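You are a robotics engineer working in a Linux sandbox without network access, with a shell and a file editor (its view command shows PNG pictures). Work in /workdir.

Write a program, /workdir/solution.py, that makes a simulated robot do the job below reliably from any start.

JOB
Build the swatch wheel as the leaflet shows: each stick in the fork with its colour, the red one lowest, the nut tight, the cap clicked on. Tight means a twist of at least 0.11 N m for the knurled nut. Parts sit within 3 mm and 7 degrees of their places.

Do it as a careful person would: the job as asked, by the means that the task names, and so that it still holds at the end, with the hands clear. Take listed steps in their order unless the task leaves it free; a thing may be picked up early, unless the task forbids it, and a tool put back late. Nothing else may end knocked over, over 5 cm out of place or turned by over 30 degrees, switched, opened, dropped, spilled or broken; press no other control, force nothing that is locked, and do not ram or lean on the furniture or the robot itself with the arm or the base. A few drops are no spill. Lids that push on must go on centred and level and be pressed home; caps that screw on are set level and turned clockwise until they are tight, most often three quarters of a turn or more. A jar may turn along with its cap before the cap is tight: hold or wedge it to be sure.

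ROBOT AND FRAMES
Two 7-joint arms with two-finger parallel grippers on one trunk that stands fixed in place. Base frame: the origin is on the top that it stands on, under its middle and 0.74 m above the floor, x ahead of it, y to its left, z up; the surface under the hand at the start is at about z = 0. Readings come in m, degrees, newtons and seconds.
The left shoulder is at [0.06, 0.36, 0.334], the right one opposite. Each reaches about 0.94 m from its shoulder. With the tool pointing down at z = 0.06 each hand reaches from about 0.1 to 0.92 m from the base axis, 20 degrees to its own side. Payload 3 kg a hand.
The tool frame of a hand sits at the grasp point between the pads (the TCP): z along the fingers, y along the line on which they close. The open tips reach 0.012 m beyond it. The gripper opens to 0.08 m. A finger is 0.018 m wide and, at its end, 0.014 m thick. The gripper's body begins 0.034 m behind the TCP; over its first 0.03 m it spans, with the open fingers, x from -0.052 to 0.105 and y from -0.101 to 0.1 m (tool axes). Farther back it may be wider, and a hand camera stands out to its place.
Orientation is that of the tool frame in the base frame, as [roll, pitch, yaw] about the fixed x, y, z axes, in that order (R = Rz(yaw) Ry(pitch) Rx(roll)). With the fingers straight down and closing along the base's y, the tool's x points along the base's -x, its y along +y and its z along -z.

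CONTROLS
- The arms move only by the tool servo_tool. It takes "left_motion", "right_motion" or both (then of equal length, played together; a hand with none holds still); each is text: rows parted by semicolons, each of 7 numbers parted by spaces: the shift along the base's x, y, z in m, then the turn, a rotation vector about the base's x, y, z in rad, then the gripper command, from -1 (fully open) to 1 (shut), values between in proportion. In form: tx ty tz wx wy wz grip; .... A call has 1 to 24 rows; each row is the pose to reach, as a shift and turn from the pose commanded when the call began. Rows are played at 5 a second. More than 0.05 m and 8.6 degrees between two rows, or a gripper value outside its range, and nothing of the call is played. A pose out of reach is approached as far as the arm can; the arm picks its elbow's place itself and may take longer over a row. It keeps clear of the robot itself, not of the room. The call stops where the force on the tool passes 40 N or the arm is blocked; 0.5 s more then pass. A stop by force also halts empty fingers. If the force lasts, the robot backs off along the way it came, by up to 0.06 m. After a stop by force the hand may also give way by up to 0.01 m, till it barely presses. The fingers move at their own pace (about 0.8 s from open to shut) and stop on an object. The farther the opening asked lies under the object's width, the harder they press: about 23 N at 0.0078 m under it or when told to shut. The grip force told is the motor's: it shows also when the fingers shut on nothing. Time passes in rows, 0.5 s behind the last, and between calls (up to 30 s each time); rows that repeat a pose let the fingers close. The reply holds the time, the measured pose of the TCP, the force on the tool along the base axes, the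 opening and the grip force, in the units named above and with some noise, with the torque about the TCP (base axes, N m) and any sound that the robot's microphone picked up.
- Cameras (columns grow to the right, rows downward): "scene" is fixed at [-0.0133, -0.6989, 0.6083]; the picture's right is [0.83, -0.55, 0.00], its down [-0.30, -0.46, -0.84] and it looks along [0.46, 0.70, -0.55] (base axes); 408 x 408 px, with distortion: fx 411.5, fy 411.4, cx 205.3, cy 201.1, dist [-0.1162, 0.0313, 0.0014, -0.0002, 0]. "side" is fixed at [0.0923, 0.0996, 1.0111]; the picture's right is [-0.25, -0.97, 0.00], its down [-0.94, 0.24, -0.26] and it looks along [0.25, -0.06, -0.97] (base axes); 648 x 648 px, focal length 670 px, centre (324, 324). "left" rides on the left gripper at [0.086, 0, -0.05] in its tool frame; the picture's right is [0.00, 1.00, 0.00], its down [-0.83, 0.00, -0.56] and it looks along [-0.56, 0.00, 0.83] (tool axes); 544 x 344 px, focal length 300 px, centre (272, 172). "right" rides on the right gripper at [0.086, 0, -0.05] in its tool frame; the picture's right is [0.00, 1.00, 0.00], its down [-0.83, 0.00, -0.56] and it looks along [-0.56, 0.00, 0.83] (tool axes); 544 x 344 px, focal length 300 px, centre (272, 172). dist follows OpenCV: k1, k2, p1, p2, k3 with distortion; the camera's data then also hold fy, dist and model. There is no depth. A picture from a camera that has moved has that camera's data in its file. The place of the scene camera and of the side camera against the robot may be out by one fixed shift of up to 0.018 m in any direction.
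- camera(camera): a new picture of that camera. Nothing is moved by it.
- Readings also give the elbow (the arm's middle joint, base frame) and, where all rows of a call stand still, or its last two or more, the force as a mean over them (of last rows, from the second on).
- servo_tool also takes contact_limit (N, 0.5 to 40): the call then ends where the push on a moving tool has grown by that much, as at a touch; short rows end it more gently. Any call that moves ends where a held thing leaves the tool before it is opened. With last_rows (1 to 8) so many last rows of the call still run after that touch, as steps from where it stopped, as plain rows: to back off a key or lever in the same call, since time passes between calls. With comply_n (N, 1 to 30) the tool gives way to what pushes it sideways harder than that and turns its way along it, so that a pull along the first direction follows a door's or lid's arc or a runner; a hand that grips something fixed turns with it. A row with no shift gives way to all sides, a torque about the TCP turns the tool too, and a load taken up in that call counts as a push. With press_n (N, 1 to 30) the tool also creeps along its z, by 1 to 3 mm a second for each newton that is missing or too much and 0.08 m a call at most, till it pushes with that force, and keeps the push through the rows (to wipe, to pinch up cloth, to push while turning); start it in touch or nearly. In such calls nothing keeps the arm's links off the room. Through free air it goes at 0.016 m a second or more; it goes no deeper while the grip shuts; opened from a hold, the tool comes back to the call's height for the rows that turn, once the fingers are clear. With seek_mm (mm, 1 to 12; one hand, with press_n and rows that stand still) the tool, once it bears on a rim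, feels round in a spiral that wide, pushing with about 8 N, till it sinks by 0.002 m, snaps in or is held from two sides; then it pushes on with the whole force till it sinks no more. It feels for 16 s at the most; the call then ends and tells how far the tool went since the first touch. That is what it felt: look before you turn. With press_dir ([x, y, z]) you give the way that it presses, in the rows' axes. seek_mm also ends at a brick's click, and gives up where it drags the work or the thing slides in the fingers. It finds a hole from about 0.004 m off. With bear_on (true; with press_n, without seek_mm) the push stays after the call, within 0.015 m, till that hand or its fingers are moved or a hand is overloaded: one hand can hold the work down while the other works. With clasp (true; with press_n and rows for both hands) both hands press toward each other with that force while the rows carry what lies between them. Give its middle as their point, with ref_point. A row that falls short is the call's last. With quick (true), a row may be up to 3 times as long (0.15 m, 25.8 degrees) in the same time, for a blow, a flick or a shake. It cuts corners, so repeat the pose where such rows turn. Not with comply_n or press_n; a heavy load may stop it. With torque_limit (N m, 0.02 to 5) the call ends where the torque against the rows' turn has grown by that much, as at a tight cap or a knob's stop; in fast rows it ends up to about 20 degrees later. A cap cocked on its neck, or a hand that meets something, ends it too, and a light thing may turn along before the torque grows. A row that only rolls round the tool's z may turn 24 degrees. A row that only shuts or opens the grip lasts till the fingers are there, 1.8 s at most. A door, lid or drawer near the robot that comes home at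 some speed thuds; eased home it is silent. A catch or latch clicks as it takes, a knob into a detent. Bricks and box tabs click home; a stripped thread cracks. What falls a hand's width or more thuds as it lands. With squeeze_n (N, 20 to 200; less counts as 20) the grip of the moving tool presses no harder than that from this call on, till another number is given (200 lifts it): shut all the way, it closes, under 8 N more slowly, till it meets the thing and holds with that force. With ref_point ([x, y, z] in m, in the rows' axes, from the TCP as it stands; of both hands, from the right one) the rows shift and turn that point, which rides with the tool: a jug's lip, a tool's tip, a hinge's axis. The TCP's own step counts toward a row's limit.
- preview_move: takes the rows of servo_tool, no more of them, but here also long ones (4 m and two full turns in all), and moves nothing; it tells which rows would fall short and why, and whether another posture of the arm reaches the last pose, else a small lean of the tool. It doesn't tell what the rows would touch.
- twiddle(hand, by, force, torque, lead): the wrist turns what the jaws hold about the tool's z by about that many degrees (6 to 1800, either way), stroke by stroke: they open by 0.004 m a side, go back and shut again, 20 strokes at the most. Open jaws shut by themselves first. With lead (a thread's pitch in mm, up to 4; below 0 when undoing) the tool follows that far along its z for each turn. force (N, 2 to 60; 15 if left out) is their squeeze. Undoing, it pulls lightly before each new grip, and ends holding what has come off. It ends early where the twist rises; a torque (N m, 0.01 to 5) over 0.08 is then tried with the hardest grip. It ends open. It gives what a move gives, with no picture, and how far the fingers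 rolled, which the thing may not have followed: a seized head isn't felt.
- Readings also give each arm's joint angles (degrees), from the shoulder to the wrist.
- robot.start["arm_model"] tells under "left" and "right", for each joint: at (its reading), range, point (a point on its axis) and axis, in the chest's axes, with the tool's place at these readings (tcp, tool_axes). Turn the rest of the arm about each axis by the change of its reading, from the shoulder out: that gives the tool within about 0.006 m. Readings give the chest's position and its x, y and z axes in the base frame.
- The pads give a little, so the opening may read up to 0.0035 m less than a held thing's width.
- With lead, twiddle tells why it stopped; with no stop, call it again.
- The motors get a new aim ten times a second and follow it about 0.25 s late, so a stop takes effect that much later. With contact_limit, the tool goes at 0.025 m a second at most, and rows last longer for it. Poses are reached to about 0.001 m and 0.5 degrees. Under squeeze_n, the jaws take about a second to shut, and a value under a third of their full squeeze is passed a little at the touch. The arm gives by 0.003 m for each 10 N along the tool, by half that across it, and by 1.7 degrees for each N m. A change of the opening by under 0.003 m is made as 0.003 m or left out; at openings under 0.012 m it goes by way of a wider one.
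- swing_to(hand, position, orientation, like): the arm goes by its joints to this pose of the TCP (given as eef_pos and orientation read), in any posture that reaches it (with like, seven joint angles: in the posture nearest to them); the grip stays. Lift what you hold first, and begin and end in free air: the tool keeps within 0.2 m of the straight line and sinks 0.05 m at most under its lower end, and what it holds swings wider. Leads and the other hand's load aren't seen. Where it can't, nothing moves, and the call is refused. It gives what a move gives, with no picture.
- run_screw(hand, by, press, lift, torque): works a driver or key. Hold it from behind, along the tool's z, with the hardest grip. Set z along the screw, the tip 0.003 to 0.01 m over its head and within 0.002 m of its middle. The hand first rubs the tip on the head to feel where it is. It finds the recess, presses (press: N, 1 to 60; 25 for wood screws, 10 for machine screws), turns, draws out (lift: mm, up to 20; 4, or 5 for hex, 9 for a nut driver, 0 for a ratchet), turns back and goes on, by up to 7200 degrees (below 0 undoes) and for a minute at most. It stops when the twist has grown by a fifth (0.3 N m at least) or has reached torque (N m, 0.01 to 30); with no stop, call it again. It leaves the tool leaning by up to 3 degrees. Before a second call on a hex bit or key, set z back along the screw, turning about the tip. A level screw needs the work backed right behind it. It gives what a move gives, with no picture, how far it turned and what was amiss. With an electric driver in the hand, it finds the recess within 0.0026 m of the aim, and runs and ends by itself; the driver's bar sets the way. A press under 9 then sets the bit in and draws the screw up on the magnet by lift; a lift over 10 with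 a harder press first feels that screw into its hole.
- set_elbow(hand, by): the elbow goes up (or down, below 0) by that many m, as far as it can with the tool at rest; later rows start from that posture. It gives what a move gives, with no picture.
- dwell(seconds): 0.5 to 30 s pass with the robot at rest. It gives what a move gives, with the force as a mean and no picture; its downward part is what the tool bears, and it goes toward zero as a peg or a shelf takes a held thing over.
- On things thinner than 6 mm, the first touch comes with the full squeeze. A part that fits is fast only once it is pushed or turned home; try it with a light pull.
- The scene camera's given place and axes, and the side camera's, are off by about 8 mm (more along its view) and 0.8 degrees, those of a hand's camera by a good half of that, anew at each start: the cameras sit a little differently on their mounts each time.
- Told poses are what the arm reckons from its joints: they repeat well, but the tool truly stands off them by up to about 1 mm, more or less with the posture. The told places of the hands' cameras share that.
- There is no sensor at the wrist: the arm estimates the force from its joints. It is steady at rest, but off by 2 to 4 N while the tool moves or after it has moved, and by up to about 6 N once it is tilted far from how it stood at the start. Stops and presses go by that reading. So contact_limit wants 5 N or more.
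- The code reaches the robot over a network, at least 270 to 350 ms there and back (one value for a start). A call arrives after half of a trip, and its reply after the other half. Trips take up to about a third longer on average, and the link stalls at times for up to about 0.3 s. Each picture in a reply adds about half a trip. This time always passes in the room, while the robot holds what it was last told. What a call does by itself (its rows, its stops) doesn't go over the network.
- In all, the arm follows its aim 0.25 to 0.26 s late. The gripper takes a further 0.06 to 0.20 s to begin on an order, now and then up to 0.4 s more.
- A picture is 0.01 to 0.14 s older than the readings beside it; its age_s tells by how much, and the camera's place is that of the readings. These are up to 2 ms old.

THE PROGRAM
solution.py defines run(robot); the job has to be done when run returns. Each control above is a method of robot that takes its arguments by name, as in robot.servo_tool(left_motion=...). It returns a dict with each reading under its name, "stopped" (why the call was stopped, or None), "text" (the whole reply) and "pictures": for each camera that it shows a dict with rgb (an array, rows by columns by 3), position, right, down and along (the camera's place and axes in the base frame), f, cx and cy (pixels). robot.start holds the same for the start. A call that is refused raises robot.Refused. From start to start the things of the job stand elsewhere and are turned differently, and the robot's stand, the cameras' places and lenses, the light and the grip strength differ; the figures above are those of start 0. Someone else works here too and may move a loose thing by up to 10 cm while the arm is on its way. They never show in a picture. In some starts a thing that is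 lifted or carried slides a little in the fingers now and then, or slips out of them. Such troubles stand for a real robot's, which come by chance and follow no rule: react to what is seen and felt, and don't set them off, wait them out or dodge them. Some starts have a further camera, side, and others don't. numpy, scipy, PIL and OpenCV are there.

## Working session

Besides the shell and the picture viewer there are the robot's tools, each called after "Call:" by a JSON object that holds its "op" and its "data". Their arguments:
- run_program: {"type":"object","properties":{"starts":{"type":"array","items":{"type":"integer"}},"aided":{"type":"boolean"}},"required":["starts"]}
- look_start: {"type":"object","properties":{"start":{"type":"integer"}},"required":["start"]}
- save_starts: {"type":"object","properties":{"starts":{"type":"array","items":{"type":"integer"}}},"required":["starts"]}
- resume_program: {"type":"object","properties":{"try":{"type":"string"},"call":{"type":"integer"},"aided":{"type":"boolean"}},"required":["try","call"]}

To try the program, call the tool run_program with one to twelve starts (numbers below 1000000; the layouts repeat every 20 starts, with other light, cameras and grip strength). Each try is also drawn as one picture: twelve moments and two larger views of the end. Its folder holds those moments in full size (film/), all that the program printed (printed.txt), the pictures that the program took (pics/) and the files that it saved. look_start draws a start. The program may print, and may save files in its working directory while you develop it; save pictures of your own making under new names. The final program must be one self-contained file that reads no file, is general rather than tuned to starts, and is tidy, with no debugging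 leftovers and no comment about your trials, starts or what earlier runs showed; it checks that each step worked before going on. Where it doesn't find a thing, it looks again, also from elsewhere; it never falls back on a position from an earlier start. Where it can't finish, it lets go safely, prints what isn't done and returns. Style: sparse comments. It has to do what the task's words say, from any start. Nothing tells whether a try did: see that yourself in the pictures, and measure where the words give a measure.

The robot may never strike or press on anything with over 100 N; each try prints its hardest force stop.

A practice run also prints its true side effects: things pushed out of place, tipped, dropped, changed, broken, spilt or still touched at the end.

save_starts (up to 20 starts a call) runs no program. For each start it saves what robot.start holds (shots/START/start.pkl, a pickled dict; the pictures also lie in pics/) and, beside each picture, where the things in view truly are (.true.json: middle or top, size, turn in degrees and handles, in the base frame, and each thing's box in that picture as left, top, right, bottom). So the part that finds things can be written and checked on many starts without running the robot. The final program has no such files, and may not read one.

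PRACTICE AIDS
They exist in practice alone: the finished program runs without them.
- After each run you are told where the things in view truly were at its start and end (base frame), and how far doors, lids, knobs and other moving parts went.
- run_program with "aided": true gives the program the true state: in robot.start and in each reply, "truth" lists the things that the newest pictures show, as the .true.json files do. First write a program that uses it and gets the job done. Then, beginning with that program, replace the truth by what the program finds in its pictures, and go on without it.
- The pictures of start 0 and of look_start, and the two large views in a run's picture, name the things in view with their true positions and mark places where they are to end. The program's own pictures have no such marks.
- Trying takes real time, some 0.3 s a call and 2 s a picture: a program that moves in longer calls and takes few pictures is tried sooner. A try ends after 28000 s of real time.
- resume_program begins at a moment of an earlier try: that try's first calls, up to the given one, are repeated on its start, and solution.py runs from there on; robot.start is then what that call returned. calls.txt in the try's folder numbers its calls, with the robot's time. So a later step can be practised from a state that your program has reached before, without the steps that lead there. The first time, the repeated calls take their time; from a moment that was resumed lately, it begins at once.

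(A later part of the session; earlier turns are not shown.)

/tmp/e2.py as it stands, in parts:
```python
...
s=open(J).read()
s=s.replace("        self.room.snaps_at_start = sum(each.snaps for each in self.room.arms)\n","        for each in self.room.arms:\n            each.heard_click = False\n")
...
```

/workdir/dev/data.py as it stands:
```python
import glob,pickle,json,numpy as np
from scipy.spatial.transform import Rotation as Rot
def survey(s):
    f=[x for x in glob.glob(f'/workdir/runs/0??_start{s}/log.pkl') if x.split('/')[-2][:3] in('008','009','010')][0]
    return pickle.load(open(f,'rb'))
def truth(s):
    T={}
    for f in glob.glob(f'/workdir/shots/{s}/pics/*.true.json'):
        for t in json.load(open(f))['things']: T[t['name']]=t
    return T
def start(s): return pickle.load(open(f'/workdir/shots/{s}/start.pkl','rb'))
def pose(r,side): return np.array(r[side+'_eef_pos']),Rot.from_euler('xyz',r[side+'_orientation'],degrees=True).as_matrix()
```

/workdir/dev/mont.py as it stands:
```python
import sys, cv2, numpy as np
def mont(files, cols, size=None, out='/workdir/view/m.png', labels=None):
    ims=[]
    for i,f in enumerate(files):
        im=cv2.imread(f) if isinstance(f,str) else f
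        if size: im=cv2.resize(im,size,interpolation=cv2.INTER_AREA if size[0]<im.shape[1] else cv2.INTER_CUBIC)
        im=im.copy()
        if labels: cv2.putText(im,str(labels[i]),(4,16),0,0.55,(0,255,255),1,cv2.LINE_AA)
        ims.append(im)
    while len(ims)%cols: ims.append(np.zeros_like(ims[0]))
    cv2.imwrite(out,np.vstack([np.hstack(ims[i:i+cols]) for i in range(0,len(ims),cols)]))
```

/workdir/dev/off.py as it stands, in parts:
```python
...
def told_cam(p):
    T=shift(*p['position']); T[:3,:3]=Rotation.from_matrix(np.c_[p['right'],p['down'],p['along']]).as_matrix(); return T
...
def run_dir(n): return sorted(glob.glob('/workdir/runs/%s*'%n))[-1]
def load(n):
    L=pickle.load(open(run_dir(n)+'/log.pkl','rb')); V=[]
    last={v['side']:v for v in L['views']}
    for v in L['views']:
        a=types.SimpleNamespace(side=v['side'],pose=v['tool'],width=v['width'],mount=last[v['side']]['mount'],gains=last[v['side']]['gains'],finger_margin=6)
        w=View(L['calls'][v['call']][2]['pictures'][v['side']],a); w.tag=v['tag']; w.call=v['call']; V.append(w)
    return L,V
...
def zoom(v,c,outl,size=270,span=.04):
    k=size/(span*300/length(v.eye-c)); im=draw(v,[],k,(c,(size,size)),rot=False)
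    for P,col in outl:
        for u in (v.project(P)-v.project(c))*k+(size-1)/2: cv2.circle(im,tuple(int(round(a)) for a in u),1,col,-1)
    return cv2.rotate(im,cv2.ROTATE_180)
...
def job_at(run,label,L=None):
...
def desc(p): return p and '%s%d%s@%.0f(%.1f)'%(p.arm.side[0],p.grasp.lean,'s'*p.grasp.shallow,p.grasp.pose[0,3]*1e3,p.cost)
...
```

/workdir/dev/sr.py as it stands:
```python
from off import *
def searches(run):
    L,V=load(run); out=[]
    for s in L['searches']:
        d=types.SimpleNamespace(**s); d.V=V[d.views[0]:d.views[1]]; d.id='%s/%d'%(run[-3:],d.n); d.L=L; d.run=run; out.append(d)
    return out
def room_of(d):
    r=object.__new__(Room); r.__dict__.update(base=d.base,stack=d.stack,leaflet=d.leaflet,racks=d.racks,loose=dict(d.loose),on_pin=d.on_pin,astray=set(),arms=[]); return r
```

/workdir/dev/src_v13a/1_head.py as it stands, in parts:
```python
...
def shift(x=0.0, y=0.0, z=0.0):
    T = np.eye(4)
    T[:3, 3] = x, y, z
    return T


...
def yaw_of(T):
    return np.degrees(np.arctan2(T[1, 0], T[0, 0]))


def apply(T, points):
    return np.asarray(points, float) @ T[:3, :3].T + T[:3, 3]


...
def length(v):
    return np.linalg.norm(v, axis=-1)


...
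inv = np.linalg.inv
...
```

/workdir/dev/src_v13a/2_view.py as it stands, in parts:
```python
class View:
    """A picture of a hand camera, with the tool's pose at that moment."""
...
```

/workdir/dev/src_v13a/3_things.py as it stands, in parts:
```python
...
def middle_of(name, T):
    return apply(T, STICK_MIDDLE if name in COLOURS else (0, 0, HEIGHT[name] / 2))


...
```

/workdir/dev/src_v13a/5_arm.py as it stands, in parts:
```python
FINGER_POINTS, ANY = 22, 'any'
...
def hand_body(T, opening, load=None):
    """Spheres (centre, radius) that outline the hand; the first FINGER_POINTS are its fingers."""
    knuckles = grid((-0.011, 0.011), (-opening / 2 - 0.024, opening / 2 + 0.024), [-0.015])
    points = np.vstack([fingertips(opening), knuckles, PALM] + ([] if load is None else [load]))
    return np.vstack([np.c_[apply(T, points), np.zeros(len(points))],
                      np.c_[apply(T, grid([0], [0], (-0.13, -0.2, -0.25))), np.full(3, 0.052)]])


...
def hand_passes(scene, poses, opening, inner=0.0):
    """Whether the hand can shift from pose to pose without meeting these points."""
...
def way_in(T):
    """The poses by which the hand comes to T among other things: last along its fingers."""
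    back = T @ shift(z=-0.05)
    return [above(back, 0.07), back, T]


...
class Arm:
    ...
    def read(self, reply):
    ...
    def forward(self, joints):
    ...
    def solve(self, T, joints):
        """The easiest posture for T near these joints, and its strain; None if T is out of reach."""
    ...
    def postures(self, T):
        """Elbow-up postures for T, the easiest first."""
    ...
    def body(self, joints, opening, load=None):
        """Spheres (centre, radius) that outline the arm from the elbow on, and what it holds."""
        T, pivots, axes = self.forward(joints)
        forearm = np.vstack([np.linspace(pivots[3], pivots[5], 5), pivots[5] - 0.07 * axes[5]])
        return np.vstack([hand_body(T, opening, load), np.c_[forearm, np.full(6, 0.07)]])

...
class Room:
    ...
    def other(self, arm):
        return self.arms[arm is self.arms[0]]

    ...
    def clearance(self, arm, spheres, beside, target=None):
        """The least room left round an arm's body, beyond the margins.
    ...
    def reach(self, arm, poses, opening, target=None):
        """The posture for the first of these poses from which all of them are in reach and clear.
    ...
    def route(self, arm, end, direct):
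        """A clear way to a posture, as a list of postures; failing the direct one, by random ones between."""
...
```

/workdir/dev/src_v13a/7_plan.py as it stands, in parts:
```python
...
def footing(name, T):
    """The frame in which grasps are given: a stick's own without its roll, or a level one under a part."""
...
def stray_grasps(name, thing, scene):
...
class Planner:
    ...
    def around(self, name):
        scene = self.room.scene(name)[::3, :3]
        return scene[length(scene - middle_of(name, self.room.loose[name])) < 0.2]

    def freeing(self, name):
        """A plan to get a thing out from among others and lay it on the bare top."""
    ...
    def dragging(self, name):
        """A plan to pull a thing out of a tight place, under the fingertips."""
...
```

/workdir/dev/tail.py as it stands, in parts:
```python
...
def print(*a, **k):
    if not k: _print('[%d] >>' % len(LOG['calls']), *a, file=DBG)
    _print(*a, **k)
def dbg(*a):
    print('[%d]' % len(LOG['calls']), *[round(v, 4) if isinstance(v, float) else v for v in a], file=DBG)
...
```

View /workdir/view/a.png

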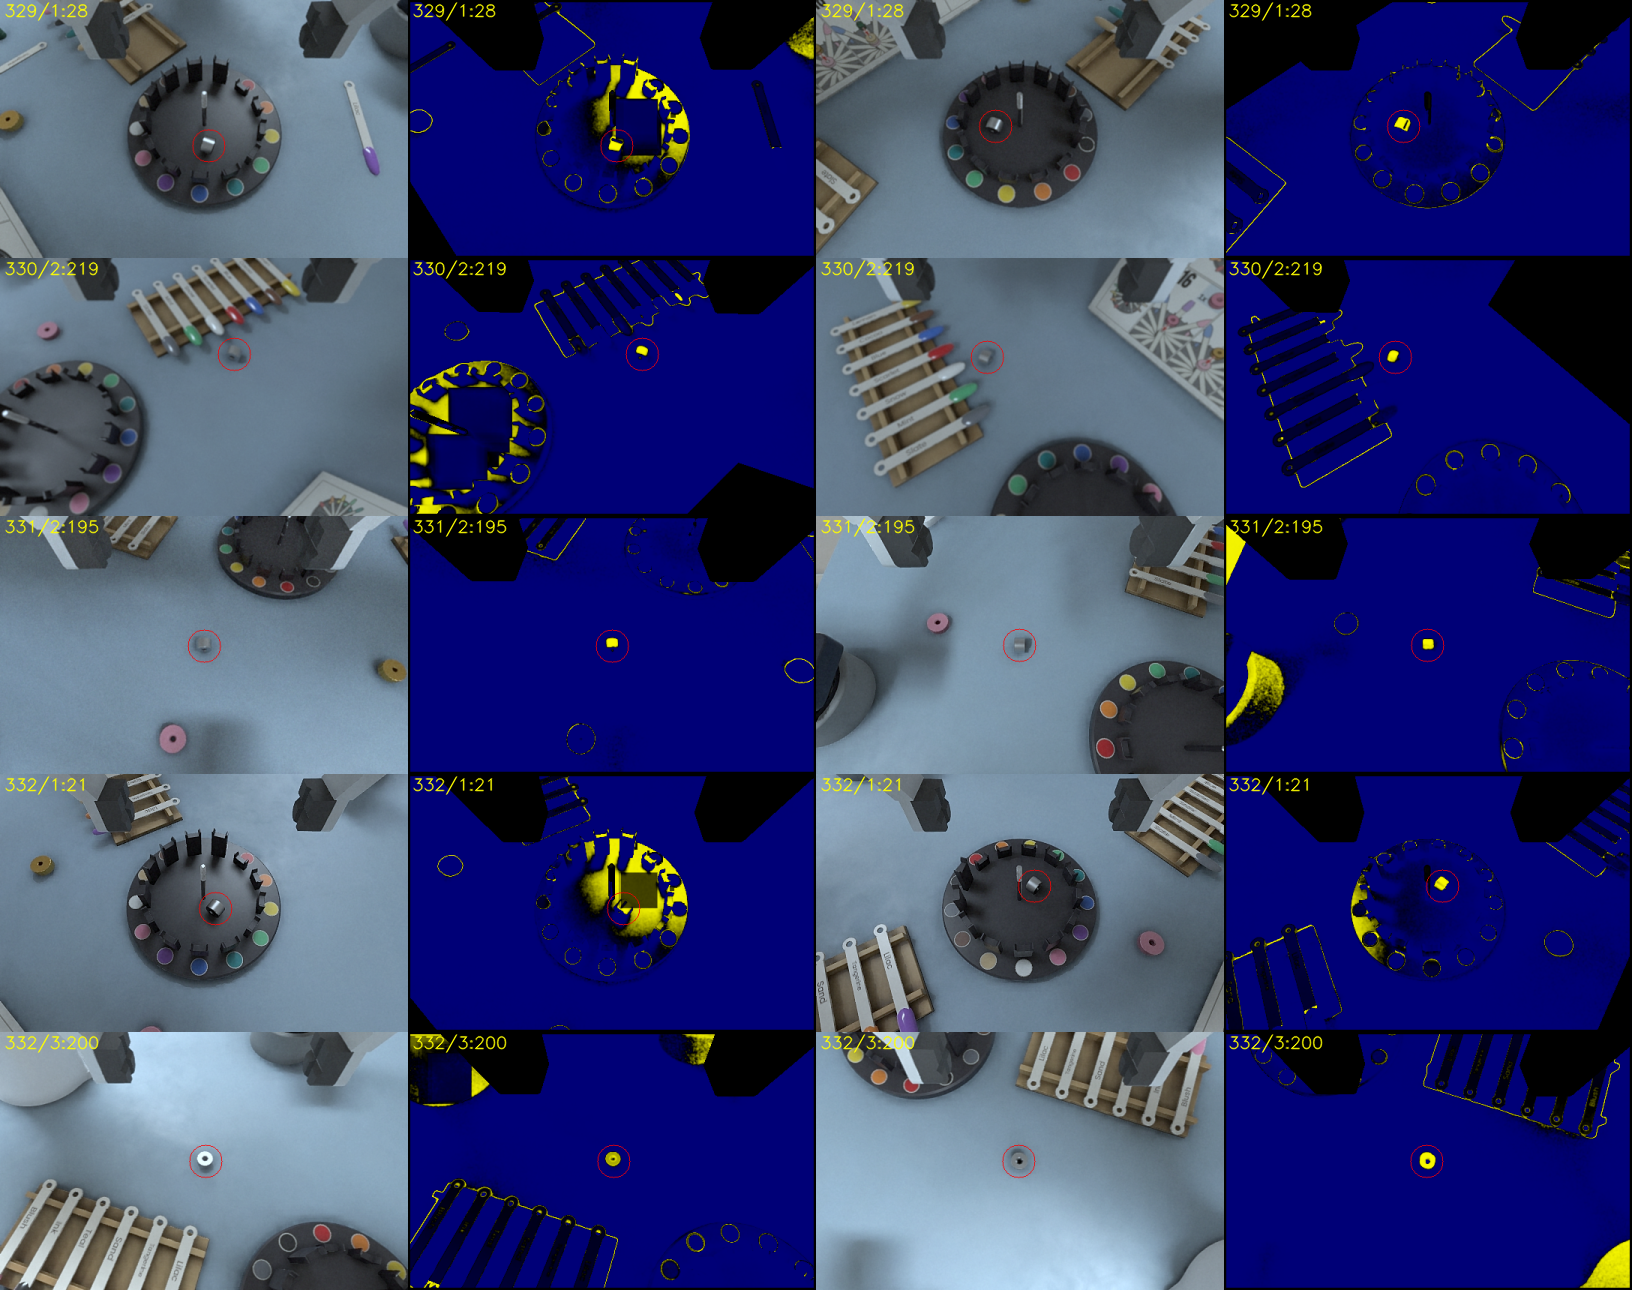

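```bash
cd /workdir/dev; grep -E "spot cap" ../runs/066_start328/dbg.txt | cut -c1-150 | tail -5; grep -E "PLAN|REACH" ../runs/066_start333/dbg.txt | tail -6 | cut -c1-200; cat > u3.py <<'EOF'
from sr import *
D=[d for d in searches('066_start328') if d.name=='cap']; d=D[0]; T=d.loose['cap']; c=middle_of('cap',T); print(apply(inv(d.base),c)*1e3,T[:3,2])
ims=[zoom(v,c,[],330,.09) for v in d.V[:8]]
mont(ims,4,None,'/workdir/view/a.png',['']*8)
EOF
OMP_NUM_THREADS=1 python3 u3.py
```

```text
[1774] spot cap [93.3  49.63  7.59] [ 0. -0. -1.] [ 0.83 -0.55  0.01] 199.4974 0.8516
[1804] spot cap [93.26 49.71  7.54] [ 0.01 -0.   -1.  ] [ 0.83 -0.56  0.01] 200.078 0.8613
[1834] spot cap [93.36 50.19  7.75] [-0.02  0.01 -1.  ] [ 0.84 -0.55 -0.02] 197.7881 0.8612
[1864] spot cap [93.13 49.78  7.35] [ 0. -0. -1.] [ 0.83 -0.56  0.  ] 195.7352 0.8404
[1894] spot cap [93.16 49.9   7.88] [-0.02  0.01 -1.  ] [ 0.82 -0.57 -0.02] 198.0863 0.8584
[275] PLAN collar right 5.87 lean 50 [  9.58 -26.31  16.61] False [144.04  -2.25   2.09 164.02 -44.43  61.96 -16.68] [ 60.25  24.42   1.51 121.46  12.34  82.98   9.82]
[360] PLAN collar right 7.47 lean 50 [ 0.    0.   16.61] False [144.38  -7.29   2.83 170.77 -61.15  56.19 -19.19] [ 35.33  -1.78  -0.54 163.89  66.56  55.24  21.6 ]
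[421] PLAN collar right 9.82 lean 50 [  9.58 -26.31  16.61] False [144.04  -2.27   2.2  164.04 -44.33  61.98 -16.65] [ 60.25  24.42   1.51 121.46  12.34  82.98   9.82]
[482] PLAN collar right 10.95 lean 50 [ -1.05 -28.62  16.61] False [144.02   2.02   0.22 157.93 -37.24  65.12 -15.69] [ 60.04  25.15   1.53 120.19  12.16  83.52   9.84]
[591] PLAN collar right 10.93 lean -15 [ 0.    0.   15.92] False [103.77  -4.34  32.76 167.49 127.22 -12.77 -72.02] [  63.32   -5.2    -1.6   162.58   24.93   32.33 -140.54]
[664] PLAN collar right 12.46 lean 50 [ 0.    0.   16.61] False [144.37  -7.21   2.73 170.68 -61.25  56.19 -19.21] [ 35.33  -1.78  -0.54 163.89  66.56  55.24  21.6 ]
[84.83 55.4   7.7 ] [ 0.83 -0.55  0.  ]
```

View /workdir/view/a.png

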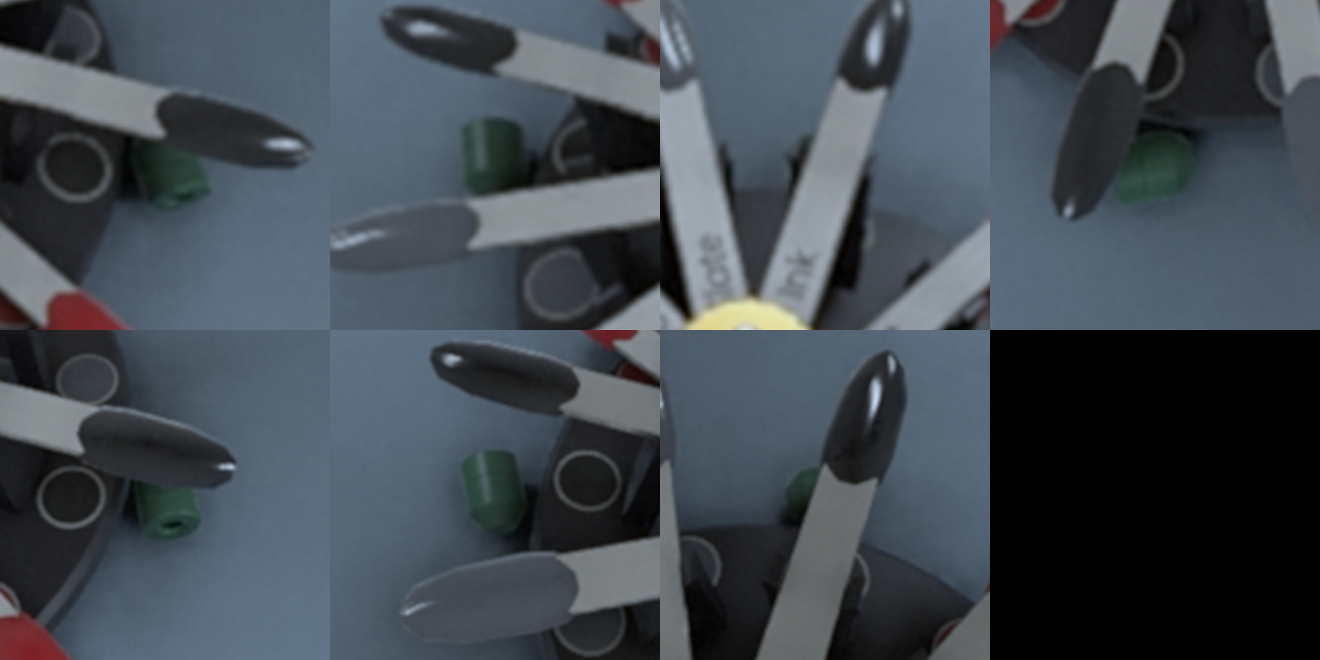

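```bash
cd /workdir/dev; cat > u4.py <<'EOF'
from off import *
import collections
L=pickle.load(open(run_dir('066_start328')+'/log.pkl','rb')); job=job_at('066_start328','drop12 cap',L); s=[s for s in L['searches'] if s['name']=='cap'][-1]
room=job.room; room.loose=dict(s['loose']); room.astray={'cap'}; room.base=s['base']
for a in room.arms: a.holds=None
pickle.dump((s,),open('/tmp/s328.pkl','wb'))
print('base',room.base[:3,3],yaw_of(room.base),'racks',[(T[:2,3].round(2)) for T in room.racks][::3],'leaf',room.leaflet[:3,3])
thing=room.loose['cap']; scene=job.planner.around('cap'); G=sorted(stray_grasps('cap',thing,scene),key=lambda g:g.cost); print(len(G),middle_of('cap',thing))
fr=footing('cap',thing)
for g in G[:25]:
    T=fr@g.pose
    print('%.1f lean %d yaw %.0f'%(g.cost,g.lean,np.degrees(np.arctan2(T[1,2],T[0,2]))),'w %.0f'%(g.width*1e3),'passes',hand_passes(scene,way_in(T)[:2],g.opening),
      [bool(room.reach(a,way_in(T),g.opening,ANY)) for a in room.arms],[len(a.postures(T)) for a in room.arms],['%.0f'%(1e3*room.clearance(a,hand_body(T,g.opening),room.other(a).home_body,ANY)) for a in room.arms])
t=time.time(); print(desc(job.planner.freeing('cap')),time.time()-t); print(desc(job.planner.dragging('cap')),time.time()-t)
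EOF
OMP_NUM_THREADS=1 python3 u4.py; grep -E "^\[(27[5-9]|28[0-9])\]" ../runs/066_start333/dbg.txt | cut -c1-170 | head -24
```

```text
base [ 0.37 -0.05  0.  ] -179.93353000637694 racks [array([ 0.41, -0.32]), array([ 0.42, -0.35]), array([ 0.44, -0.38]), array([0.26, 0.26]), array([0.3 , 0.08])] leaf [0.56 0.03 0.  ]
56 [ 0.29 -0.1   0.01]
4.1 lean 50 yaw 45 w 22 passes True [False, False] [1, 0] ['-17', '-9']
4.4 lean 50 yaw 45 w 22 passes True [False, False] [1, 0] ['-18', '-10']
4.6 lean 50 yaw 35 w 23 passes True [False, False] [1, 1] ['-6', '2']
4.6 lean 50 yaw 35 w 23 passes True [False, False] [1, 1] ['-5', '1']
5.1 lean 50 yaw 45 w 22 passes True [False, False] [1, 0] ['-17', '-9']
5.2 lean 50 yaw 45 w 22 passes True [False, False] [1, 0] ['-21', '-13']
5.2 lean 50 yaw 35 w 23 passes True [False, False] [1, 1] ['-10', '-2']
5.3 lean 50 yaw 35 w 23 passes True [False, False] [1, 1] ['-5', '3']
5.4 lean 50 yaw 45 w 22 passes True [False, False] [1, 0] ['-22', '-14']
5.4 lean 50 yaw 45 w 22 passes True [False, False] [1, 0] ['-18', '-10']
5.4 lean 50 yaw 45 w 22 passes True [False, False] [1, 0] ['-19', '-11']
5.4 lean 50 yaw 35 w 23 passes True [False, False] [1, 1] ['-4', '3']
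5.6 lean 50 yaw 35 w 23 passes True [False, False] [1, 1] ['-6', '2']
5.6 lean 50 yaw 35 w 23 passes True [False, False] [1, 1] ['-5', '1']
5.6 lean 50 yaw 35 w 23 passes True [False, False] [1, 1] ['-7', '1']
5.9 lean 50 yaw 35 w 23 passes True [False, False] [1, 1] ['-10', '-2']
6.0 lean 50 yaw 25 w 23 passes True [False, False] [1, 1] ['0', '0']
6.0 lean 50 yaw 55 w 20 passes True [False, False] [1, 0] ['-22', '-14']
6.0 lean 38 yaw 35 w 23 passes True [False, False] [1, 0] ['1', '1']
6.1 lean 50 yaw 45 w 22 passes True [False, False] [1, 0] ['-20', '-12']
6.2 lean 50 yaw 45 w 22 passes True [False, False] [1, 0] ['-21', '-13']
6.2 lean 50 yaw 35 w 23 passes True [False, False] [1, 1] ['-10', '-2']
6.3 lean 50 yaw 35 w 23 passes True [False, False] [1, 1] ['-8', '-0']
6.3 lean 50 yaw 35 w 23 passes True [False, False] [1, 1] ['-5', '3']
6.3 lean 50 yaw 35 w 23 passes True [False, False] [1, 1] ['-6', '2']
None 9.557493925094604
None 84.3889946937561
[275] view 62 view_from
[275] blob collar [ -18.36 -101.12    5.99] 0.8527
[275] TRUTH [r371 k12.1 z6 t0]
[275] PLAN collar right 5.87 lean 50 [  9.58 -26.31  16.61] False [144.04  -2.25   2.09 164.02 -44.43  61.96 -16.68] [ 60.25  24.42   1.51 121.46  12.34  82.98   9.82]
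[275] >> Setback the right arm finds no clear way
[276]   r [326.2  53.5 124.3] w 0.0801 F [1.2 0.7 0.2] q [ 54.4  14.7   2.4 131.9   1.6  43.2  10.5] 
[277]   r [326.4  53.2 124.5] w 0.0801 F [1.3 0.4 0.2] q [ 54.3  14.7   2.4 131.9   1.7  43.2  10.4] 
[278] view 63 view_from
[278] base [319.81  50.32  -0.22] [ 0.   -0.   -0.03] 1.0
[278] on pin collar 54.8477 0.0816
[279]   r [313.7  47.9 124.7] w 0.0801 F [-0.1  0.5 -1.5] q [  60.5    8.9   -2.8  147.6   -7.8   13.8 -159.6] 
[280]   r [313.7  47.9 124.7] w 0.0801 F [-0.1  0.7 -1.6] q [  60.3    8.9   -2.6  147.7   -7.6   13.7 -160.3] 
[281] view 64 view_from
[281] base [319.72  50.43   0.31] [ 0.   -0.01 -0.05] 0.9176
[281] on pin collar 68.616 0.1468
[281] view left out
[282]   r [ 522.3 -191.9  429.7] w 0.0801 F [ 0.5  1.  -1.4] q [  23.   -15.5   -1.7  122.4   -3.8   68.2 -110.3] 
[283]   r [ 280. -420.  700.] w 0.0801 F [ 2.5  1.  -0.1] q [-13.5 -39.7  -0.8  97.   -0.4 122.7 -59.1] 
[284]   l [378.7 326.4 405.2] w 0.0801 F [-0.1  0.4  2.8] q [  4.7 -22.5  -0.2 128.9   2.1 103.4   4.5] 
[285]   l [378.8 326.6 405.6] w 0.0801 F [-0.1  0.5  2.8] q [  4.7 -22.6  -0.2 128.9   2.1 103.4   4.3] 
[286] view 65 view_from
[287]   l [280.  420.2 699.9] w 0.0801 F [2.3 1.7 0.1] q [-13.2 -39.7  -0.9  97.   -0.6 122.7 -59.3] 
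[288]   r [ 378.7 -331.7  401.9] w 0.0801 F [ 1.7  1.3 -1.9] q [  3.9 -22.5  -0.1 129.4   1.9 103.    3.8] 
[289]   r [ 378.7 -332.   402.2] w 0.0801 F [ 1.8  1.4 -2. ] q [  3.8 -22.6  -0.1 129.4   1.9 102.9   3.7] 
```

```bash
cd /workdir; python3 - <<'EOF'
import glob,re,numpy as np
for f in sorted(glob.glob('runs/0[4-6]*/dbg.txt')):
    B=[[float(x) for x in m.split()] for m in re.findall(r'\] base \[([^\]]*)\]',open(f).read())]
    if len(B)>10:
        B=np.array(B); d=np.linalg.norm(np.median(B[-3:],0)[:2]-np.median(B[:3],0)[:2])
        if d>2.5: print(f[5:-8],'%.1f'%d,end=' | ')
EOF
```

```text
042_start114 2.6 | 062_start304 2.8 | 062_start309 13.4 | 064_start307 10.8 | 064_start310 3.9 | 066_start330 2.6 | 066_start331 2.7 | 
```

```bash
cd /workdir; python3 - <<'EOF'
import cv2,numpy as np
t=[]
for r in ('062_start309','064_start307','067_start231'):
    im=cv2.imread('runs/%s/film.png'%r)[600:,640:]
    m=(im[...,0]>200)&(im[...,2]>200)&(im[...,1]<80); y,x=[int(np.median(a)) for a in np.nonzero(m)]
    t.append(cv2.resize(cv2.getRectSubPix(im,(130,130),(x,y)),None,fx=4,fy=4,interpolation=cv2.INTER_NEAREST))
cv2.imwrite('view/a.png',np.hstack(t))
EOF
grep -E "\] base \[" runs/062_start309/dbg.txt | sed -n '1p;$p'; grep -E "\] base \[" runs/064_start307/dbg.txt | sed -n '1p;$p'; tail -2 runs/062_start309/printed.txt runs/064_start307/printed.txt | cut -c1-200; ls shots | head -3; python3 -c "
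import json,glob
f=sorted(glob.glob('/workdir/shots/0/**/*.true.json',recursive=True))[0]; d=json.load(open(f)); print(f); print(str(d)[:1500])"
```

```text
[170] base [ 320.56 -100.87    0.72] [ 0.   0.  -0.1] 1.0
[763] base [329.75 -91.26  -0.24] [ 0.    0.   -0.03] 0.9172
[220] base [ 320.1  -150.11   -0.22] [0.01 0.   0.02] 0.9743
[1489] base [ 318.38 -139.75   -0.27] [0.   0.   0.12] 0.9434
0
1
10
/workdir/shots/0/pics/000_left.true.json
{'time_s': 0.0, 'things': [{'name': 'hub collar', 'centre': [0.475, 0.249, 0.006], 'size': [0.019, 0.019, 0.012], 'yaw': -8.0, 'tilt': 0, 'foot_top_z': [0.0, 0.012], 'box': [176, 78, 192, 95]}, {'name': 'red display stick', 'centre': [0.335, 0.25, 0.018], 'size': [0.126, 0.015, 0.005], 'yaw': 20.0, 'tilt': 0, 'foot_top_z': [0.016, 0.021], 'box': [174, 0, 193, 19]}, {'name': 'orange display stick', 'centre': [0.39, -0.196, 0.018], 'size': [0.126, 0.015, 0.005], 'yaw': -2.0, 'tilt': 0, 'foot_top_z': [0.016, 0.021]}, {'name': 'yellow display stick', 'centre': [0.301, 0.34, 0.018], 'size': [0.126, 0.015, 0.005], 'yaw': 20.0, 'tilt': 0, 'foot_top_z': [0.016, 0.021]}, {'name': 'green display stick', 'centre': [0.357, 0.19, 0.018], 'size': [0.126, 0.015, 0.005], 'yaw': 20.0, 'tilt': 0, 'foot_top_z': [0.016, 0.021], 'box': [112, 0, 143, 40]}, {'name': 'teal display stick', 'centre': [0.387, -0.26, 0.018], 'size': [0.126, 0.015, 0.005], 'yaw': -2.0, 'tilt': 0, 'foot_top_z': [0.016, 0.021]}, {'name': 'blue display stick', 'centre': [0.324, 0.28, 0.018], 'size': [0.126, 0.015, 0.005], 'yaw': 20.0, 'tilt': 0, 'foot_top_z': [0.016, 0.021], 'box': [207, 0, 219, 7]}, {'name': 'purple display stick', 'centre': [0.392, -0.164, 0.018], 'size': [0.126, 0.015, 0.005], 'yaw': -2.0, 'tilt': 0, 'foot_top_z': [0.016, 0.021]}, {'name': 'pink display stick',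 'centre': [0.385, -0.324, 0.018], 'size': [0.126, 0.015, 0.005], 'yaw': -2.0, 'tilt': 0, 'foot_top_z': [0.016, 0.021]}, {'name': 'white display stail: option used in invalid context -- 2
```

View /workdir/view/a.png

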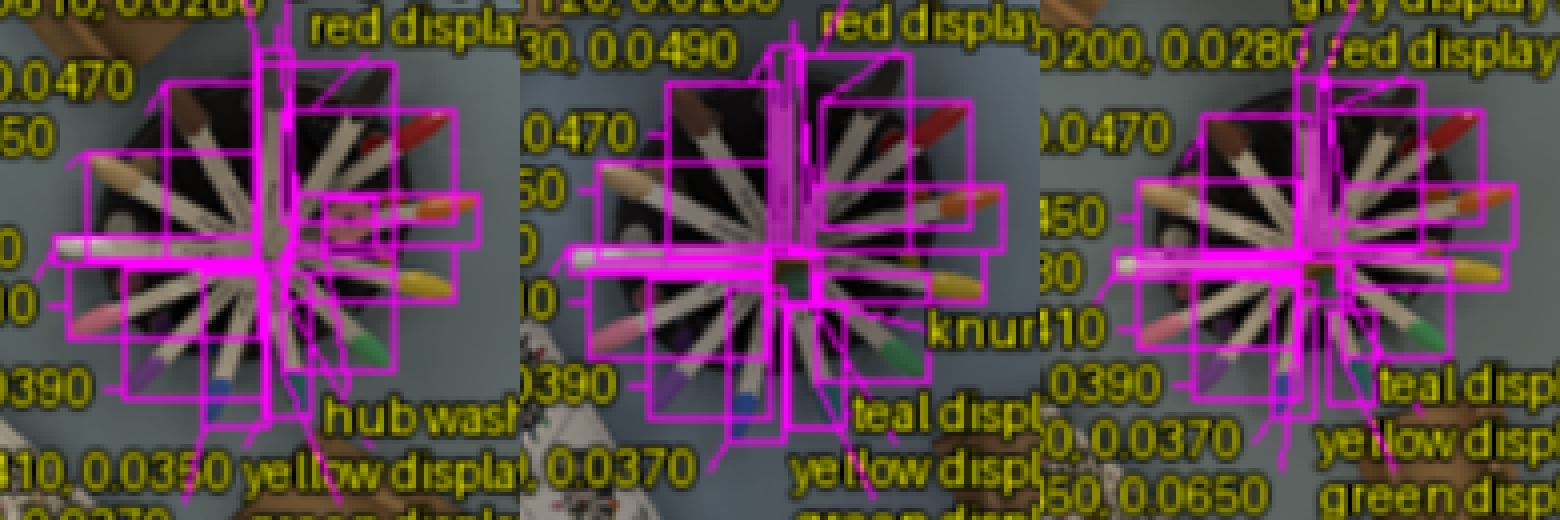

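```bash
cd /workdir/dev; cat > u5.py <<'EOF'
from off import *
import json,os
d=run_dir(sys.argv[1]); hub=np.array([float(sys.argv[2]),float(sys.argv[3]),0])
files=sorted((f for f in glob.glob(d+'/pics/*.png') if 'left' in f or 'right' in f),key=lambda f:int(os.path.basename(f).split('_')[0]))
for f in files:
    p=json.load(open(f[:-4]+'.json')); cam=told_cam(p); mount=shift(.086,0,-.05); mount[:3,:3]=np.c_[(0,1,0),(-.829,0,-.559),(-.559,0,.829)]
    T=cam@inv(mount)
    if length(T[:2,3]-hub[:2])<.055 and T[2,3]<.13:
        p['rgb']=cv2.imread(f)[:,:,::-1]; a=types.SimpleNamespace(mount=mount,pose=T,width=.03,gains=np.ones(3,'float32'),finger_margin=12); v=View(p,a)
        if T[2,3]>.118 or length(T[:2,3]-hub[:2])<.015: print(os.path.basename(f)[:5],(T[:3,3]*1e3).round(1),end=' | ')
EOF
OMP_NUM_THREADS=1 python3 u5.py 067_start231 .37 -.05; echo; grep -E "\] base \[" ../runs/068_start231/dbg.txt | awk '{printf "%s %s %s | ", $1,$3,$4}'
```

```text
034_r [362.1 -56.1 128.6] | 038_r [372.6 -37.1 125.7] | 065_l [365.6 -46.7 125.7] | 069_l [368.3 -67.6 122.9] | 073_l [374.8 -47.6 127.9] | 201_r [371.7 -50.4 124.5] | 203_r [371.8 -50.4  99. ] | 209_r [371.2 -50.5 125.5] | 226_l [329.6 -50.3 123.6] | 235_l [330.  -49.2 125.9] | 251_r [334.8 -30.9 123.7] | 261_r [335.3 -31.2 125.3] | 277_l [347.7 -16.7 123.7] | 287_l [347.  -16.9 125.6] | 303_r [366.3 -11.7 124.2] | 312_r [366.6 -11.3 125.7] | 325_r [386.7 -11.  123.4] | 334_r [386.3 -11.  125.8] | 350_l [400.1 -23.8 123.8] | 360_l [399.3 -23.2 126.4] | 376_r [411.1 -39.8 123.3] | 385_r [411.7 -41.2 125.4] | 398_r [412.5 -60.6 123.6] | 407_r [411.7 -60.1 125.3] | 423_l [399.9 -76.3 123.9] | 432_l [398.7 -76.  126.4] | 448_r [385.7 -88.2 123.2] | 457_r [385.7 -88.3 125.7] | 473_l [364.8 -89.  124.6] | 482_l [364.6 -88.4 125.9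] | 494_l [346.6 -83.9 124.1] | 504_l [347.1 -83.1 125.8] | 519_r [334.4 -69.2 124.3] | 529_r [334.5 -69.1 125.7] | 566_r [371.4 -50.8 126.5] | 568_r [371.9 -50.7 101. ] | 574_r [370.9 -50.5 125.2] | 589_l [369.9 -50.5 124.7] | 592_l [370.4 -50.1  99.4] | 596_l [370.4 -49.9 124.8] | 598_l [370.7 -49.4  99.1] | 605_l [368.5 -46.3 125.8] | 608_l [368.3 -46.1 125.1] | 612_l [367.9 -46.6  79.2] | 617_l [368.  -46.8  78.5] | 621_l [368.4 -46.   77.8] | 625_l [368.1 -47.   77.9] | 629_l [368.9 -46.8  77.7] | 634_l [367.8 -45.9  77.3] | 638_l [367.7 -46.7  77. ] | 642_l [368.  -46.   77.2] | 646_l [367.9 -46.   76.4] | 651_l [368.6 -46.   76.8] | 655_l [368.3 -45.6  76.4] | 659_l [368.3 -45.4  74.9] | 663_l [367.9 -46.1  74.9] | 668_l [368.1 -45.9  75.3] | 672_l [367.7 -45.1  74.4] | 676_l [368.  -45.2  74.7] | 680_l [367.9 -45.3  73.8] | 685_l [368.7 -45.   74.1] | 701_r [369.5 -45.8 124.5] | 703_r [369.4 -45.7  99.5] | 709_r [369.5 -45.7 125.6] | 712_r [369.4 -45.6 124.8] | 717_r [369.6 -46.7 127. ] | 
[191] [369.81 -49.98 | [199] [370.06 -49.95 | [211] [370. -49.93 | [220] [369.9 -49.7 | [235] [370.07 -50. | [244] [370.05 -50.27 | [259] [369.78 -50.07 | [268] [369.79 -49.71 | [283] [370.35 -50.11 | [292] [370.33 -50. | [304] [370.29 -50. | [313] [370.25 -49.99 | [328] [369.82 -50.11 | [337] [370. -50.09 | [352] [370.1 -50.03 | [361] [370.11 -50.08 | [373] [370.42 -49.93 | [382] [370.03 -50.16 | [397] [370.05 -50.19 | [406] [369.63 -50.13 | [421] [370.1 -49.98 | [430] [370.18 -49.79 | [445] [369.8 -50.18 | [454] [369.86 -49.61 | [466] [369.98 -49.94 | [475] [369.74 -50.07 | [490] [370.42 -50. | [499] [370.33 -50.24 | [511] [370.12 -49.96 | [519] [370.53 -50.16 | [534] [369.97 -49.91 | [543] [370.04 -49.15 | [546] [369.89 -49.39 | [550] [369.94 -49.44 | [554] [370.02 -49.34 |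 [558] [370.09 -49.26 | [562] [369.95 -49.49 | [566] [369.98 -49.31 | [570] [369.66 -49.2 | [574] [369.74 -49.07 | [578] [369.81 -49.11 | [582] [369.81 -49.14 | [586] [370. -49.03 | [590] [369.86 -48.87 | [594] [369.83 -48.98 | [598] [369.87 -48.99 | [602] [369.75 -48.97 | [606] [369.81 -48.77 | [610] [369.61 -49.08 | [614] [369.7 -48.63 | [618] [369.71 -48.56 | [634] [370.11 -48.71 | [642] [370.1 -48.53 | [645] [370. -48.77 | [650] [370.1 -48.69 | [653] [369.96 -48.53 | 
```

```bash
cd /workdir/dev; cat > u6.py <<'EOF'
from off import *
L=pickle.load(open(run_dir('066_start333')+'/log.pkl','rb')); job=job_at('066_start333','drop1 collar',L); s=L['searches'][0]
room=job.room; room.loose=dict(s['loose']); room.base=s['base']
for a in room.arms: a.holds=None; a.joints=a.home_joints.copy(); a.opening=.08
arm=room.arms[1]; beside=room.arms[0].home_body
for q in ([144.04,-2.25,2.09,164.02,-44.43,61.96,-16.68],[103.77,-4.34,32.76,167.49,127.22,-12.77,-72.02]):
  q=np.array(q); T=arm.forward(q)[0]; print(T[:3,3],T[:3,2])
  for op in (.08,.03):
    arm.opening=op
    print('op',op,'end room',room.clearance(arm,arm.body(q,op),beside), [round(1e3*room.clearance(arm,arm.body(p,op),beside)) for p in np.linspace(arm.home_joints,q,15)])
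    t=time.time()
    try: print(len(room.route(arm,q,True)))
    except Trouble as e: print(e)
    print(time.time()-t)
  for dz in (.05,.1,.2,.3):
    r=arm.solve(shift(z=dz)@T,q); print(dz,r and (r[0],round(1e3*room.clearance(arm,arm.body(r[0],op),beside))))
EOF
OMP_NUM_THREADS=1 python3 u6.py
```

```text
[-0.07 -0.15  0.12] [ 0.72  0.26 -0.64]
op 0.08 end room 0.034228949976761874 [140, 146, 152, 156, 155, 164, 167, 134, 75, 26, -51, -84, -67, 10, 34]
the right arm finds no clear way
43.38743567466736
op 0.03 end room 0.034228949976761874 [140, 146, 152, 156, 155, 164, 167, 134, 75, 26, -51, -84, -67, 10, 34]
the right arm finds no clear way
28.277195692062378
0.05 (array([144.14, -13.36,   3.81, 165.13, -39.48,  69.36, -24.05]), 21)
0.1 (array([144.12, -22.96,   5.45, 164.48, -35.76,  77.26, -30.83]), 42)
0.2 (array([144.08, -35.95,   7.39, 158.52, -32.45,  92.48, -42.08]), 43)
0.3 (array([144.07, -41.15,   7.93, 147.96, -33.06, 105.53, -50.99]), 42)
[-0.02 -0.12  0.12] [ 0.04  0.25 -0.97]
op 0.08 end room 0.02215241051230487 [140, 146, 151, 155, 159, 162, 120, 59, 11, -1, -18, -60, -56, -28, 22]
the right arm finds no clear way
29.8166184425354
op 0.03 end room 0.02215241051230487 [140, 146, 151, 155, 159, 162, 130, 59, 11, -3, -18, -60, -56, -28, 22]
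the right arm finds no clear way
32.83187246322632
0.05 (array([139.08, -12.88,  -9.32, 162.65, 145.26, -24.13, -99.01]), 22)
0.1 None
0.2 None
0.3 None
```

```bash
cd /workdir; sed -n 78,92p runs/068_start231/dbg.txt | cut -c1-170; python3 - <<'EOF'
import pickle,numpy as np,glob
np.set_printoptions(precision=0,suppress=True,linewidth=200)
for f in ['068_start231','066_start327','066_start330','066_start331']:
    C=pickle.load(open('runs/%s/log.pkl'%f,'rb'))['calls']; last=None
    for i,(n,kw,r) in enumerate(C):
        if n=='swing_to' and (isinstance(r,str) or isinstance(C[i-1][2],str)):
            h=kw['hand']
            if not isinstance(C[i-1][2],str): print(f[-3:],i,'from',h[0],np.array(last[h+'_eef_pos'])*1e3,np.array(last[h+'_joint angles']))
            print('     ','REF' if isinstance(r,str) else 'ok ',np.array(kw['position'])*1e3,np.array(kw['like']))
        if not isinstance(r,str): last=r
EOF
```

```text
[64]   l [500.4 209.9 531.6] w 0.0799 F [ 0.7 -0.7 -2. ] q [ 22.9 -19.9   0.8 112.3 -12.   82.5 -85.5] 
[65]   l [281.1 420.1 700.4] w 0.0799 F [-0.5 -1.5  0.2] q [-13.5 -39.5  -0.7  96.8  -0.5 122.8 -59.2] 
[66] refused it found no way there; nothing moved
[66] route 2
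[67]   r [ 303.  -376.   689.8] w 0.0799 F [-0.9 -2.5 -1. ] q [-12.3 -39.3   7.1  98.9  -3.9 120.1 -56.4] 
[68]   r [ 389.5 -335.9  194.2] w 0.0799 F [-0.1 -2.6  2.4] q [  1.5  -7.7   1.9 147.5   2.   68.3   2.1] 
[69]   r [ 389.4 -336.   194.3] w 0.0799 F [-0.2 -2.6  2.3] q [  1.5  -7.8   1.9 147.6   2.   68.2   2. ] 
[70] view 18 view_from
[71]   r [ 279.8 -420.3  700.1] w 0.0799 F [ 0.7 -2.4 -1. ] q [-13.3 -39.9  -0.8  97.1  -0.5 122.5 -59.3] 
[72]   l [480.  227.1 188.6] w 0.0799 F [ 0.1 -0.7 -0.5] q [ 14.1   9.1   0.7 127.3   7.2  71.1  10.9] 
[73]   l [480.1 226.9 188.6] w 0.0799 F [-0.2 -0.7 -0.4] q [ 14.1   9.    0.8 127.3   7.1  70.9  10.8] 
[74] view 19 view_from
[74] found 0 collar [292. 125.  -0.] washer [108.  92.  -0.] nut [ 121. -155.   -0.] cap [ 479. -235.    8.] red [400. 248.  17.] white [387. 218.  17.] beige [ 305. -327
[74] ==== STEP ready collar
[74] ==== STEP ready red
231 65 from r [ 280. -420.  700.] [-13. -40.  -1.  97.  -0. 123. -59.]
      REF [ 390. -336.  194.] [  3.  -8.  -0. 148.   2.  68.   2.]
      ok  [ 303. -376.  690.] [-12. -39.   7.  99.  -4. 120. -56.]
327 165 from r [ 441. -384.  117.] [  12.    4.   -3.  153.  114.   -2. -110.]
      REF [ 600. -351.  121.] [ -6.  19.   0. 130.  69.  40. -49.]
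      REF [ 609. -384.  185.] [ -1.   9.  -4. 135.  81.  29. -62.]
      REF [ 625. -380.  164.] [ -5.  15.  -2. 130.  70.  37. -55.]
      ok  [ 622. -373.  233.] [ -1.   5.  -4. 134.  73.  33. -70.]
327 460 from l [ 350. -359.  125.] [61. 68.  6. 42. 13. 79. 64.]
      REF [ 426. -116.  256.] [ 61.   8.  -7. 126. -40.  31. -94.]
      REF [470. -79. 258.] [ 60.   9. -10. 122. -32.  39. -78.]
      REF [ 438. -173.  285.] [ 60.  16.  -3. 108. -18.  48. -58.]
      REF [ 514. -102.  265.] [ 54.  18.  -5. 107. -24.  52. -48.]
      REF [ 499. -130.  259.] [ 58.  20.  -7. 104. -17.  51. -42.]
      REF [424. -77. 224.] [ 59.   9.  -6. 127. -30.  39. -88.]
      ok  [ 398. -236.  107.] [ 63.  40.  -2.  93.  -8.  48. -24.]
330 242 from l [243. 234. 117.] [ 21.  -2.  21. 160. -11.  65.  -7.]
      REF [390. 463. 115.] [ -23.   -1.   -1.  158.   36.   40. -145.]
      ok  [438. 388. 155.] [ -15.   -3.    5.  151.   28.   48. -122.]
331 398 from r [ 295. -653.  209.] [-19.   1. -35. 136.   6.  76.  13.]
      REF [ -46. -468.   75.] [-135.    1.   -0.  169.    0.   55.    0.]
      ok  [ 286. -668.  256.] [-40.  -5. -17. 134.   7.  80.  -3.]
331 400 from r [ 286. -667.  256.] [-40.  -5. -18. 134.   7.  80.  -2.]
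      REF [ -46. -468.   75.] [-135.    1.   -0.  169.    0.   55.    0.]
      ok  [  -2. -588.  122.] [-110.   -2.    2.  158.    4.   64.   -2.]
331 402 from r [  -2. -587.  122.] [-101.   -2.   -7.  158.    4.   65.   -1.]
      REF [ -46. -468.   75.] [-135.    1.   -0.  169.    0.   55.    0.]
      ok  [   1. -571.  136.] [-109.   -5.   -1.  159.    6.   69.   -4.]
331 404 from r [   2. -570.  137.] [-101.   -6.   -9.  160.    5.   69.   -3.]
      REF [ -46. -468.   75.] [-135.    1.   -0.  169.    0.   55.    0.]
      ok  [  53. -644.  233.] [-92. -16.  -1. 150.   3.  80. -13.]
331 406 from r [  54. -644.  233.] [-91. -16.  -2. 150.   2.  80. -13.]
      REF [ -46. -468.   75.] [-135.    1.   -0.  169.    0.   55.    0.]
      ok  [ -30. -543.  130.] [-114.   -8.   -0.  164.   -2.   65.   -3.]
331 408 from r [ -30. -543.  130.] [-114.   -8.   -1.  164.   -2.   65.   -3.]
      REF [ -46. -468.   75.] [-135.    1.   -0.  169.    0.   55.    0.]
      ok  [ -23. -597.  161.] [-106.  -11.   -1.  159.   -4.   67.  -16.]
331 410 from r [ -22. -597.  162.] [-108.  -11.    1.  158.   -3.   68.  -16.]
      REF [ -46. -468.   75.] [-135.    1.   -0.  169.    0.   55.    0.]
      ok  [ -42. -554.  136.] [-117.   -7.   -3.  160.    2.   67.  -16.]
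331 412 from r [ -42. -554.  136.] [-119.   -7.   -1.  160.    2.   67.  -16.]
      REF [ -46. -468.   75.] [-135.    1.   -0.  169.    0.   55.    0.]
      ok  [ -69. -466.   75.] [-139.    3.    0.  166.   -3.   56.   -1.]
331 962 from r [ 363. -351.  124.] [  2. -11.   0. 167.  -2.  34.  -4.]
      REF [ 352. -352.  142.] [ 62. -51. -76. 168. -66.  58.  31.]
      ok  [ 400. -404.  253.] [ 19. -26. -23. 154. -20.  62.  -2.]
331 964 from r [ 401. -404.  253.] [ 19. -26. -23. 154. -20.  62.  -2.]
      REF [ 352. -352.  142.] [ 62. -51. -76. 168. -66.  58.  31.]
      ok  [ 379. -492.  233.] [ 42. -51. -62. 156. -51.  71.  13.]
331 966 from r [ 379. -491.  233.] [ 40. -48. -60. 156. -49.  69.  12.]
      REF [ 352. -352.  142.] [ 62. -51. -76. 168. -66.  58.  31.]
      ok  [ 377. -497.  258.] [ 37. -46. -57. 153. -42.  73.   5.]
331 968 from r [ 377. -497.  258.] [ 38. -46. -57. 153. -42.  73.   5.]
      REF [ 352. -352.  142.] [ 62. -51. -76. 168. -66.  58.  31.]
      ok  [ 381. -429.  207.] [ 48. -50. -62. 162. -57.  66.  17.]
331 970 from r [ 381. -429.  207.] [ 46. -47. -60. 162. -54.  63.  16.]
      REF [ 352. -352.  142.] [ 62. -51. -76. 168. -66.  58.  31.]
      ok  [ 402. -500.  319.] [ 37. -55. -49. 153. -53.  74.  -1.]
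331 972 from r [ 402. -500.  319.] [ 36. -54. -48. 153. -52.  73.  -1.]
      REF [ 352. -352.  142.] [ 62. -51. -76. 168. -66.  58.  31.]
      ok  [ 389. -435.  226.] [ 49. -53. -60. 161. -60.  69.   8.]
331 974 from r [ 389. -435.  226.] [ 51. -56. -62. 161. -62.  72.  10.]
      REF [ 352. -352.  142.] [ 62. -51. -76. 168. -66.  58.  31.]
      ok  [ 427. -462.  258.] [ 51. -52. -60. 155. -63.  70.  17.]
331 976 from r [ 428. -463.  259.] [ 48. -49. -58. 155. -61.  67.  15.]
      REF [ 352. -352.  142.] [ 62. -51. -76. 168. -66.  58.  31.]
```

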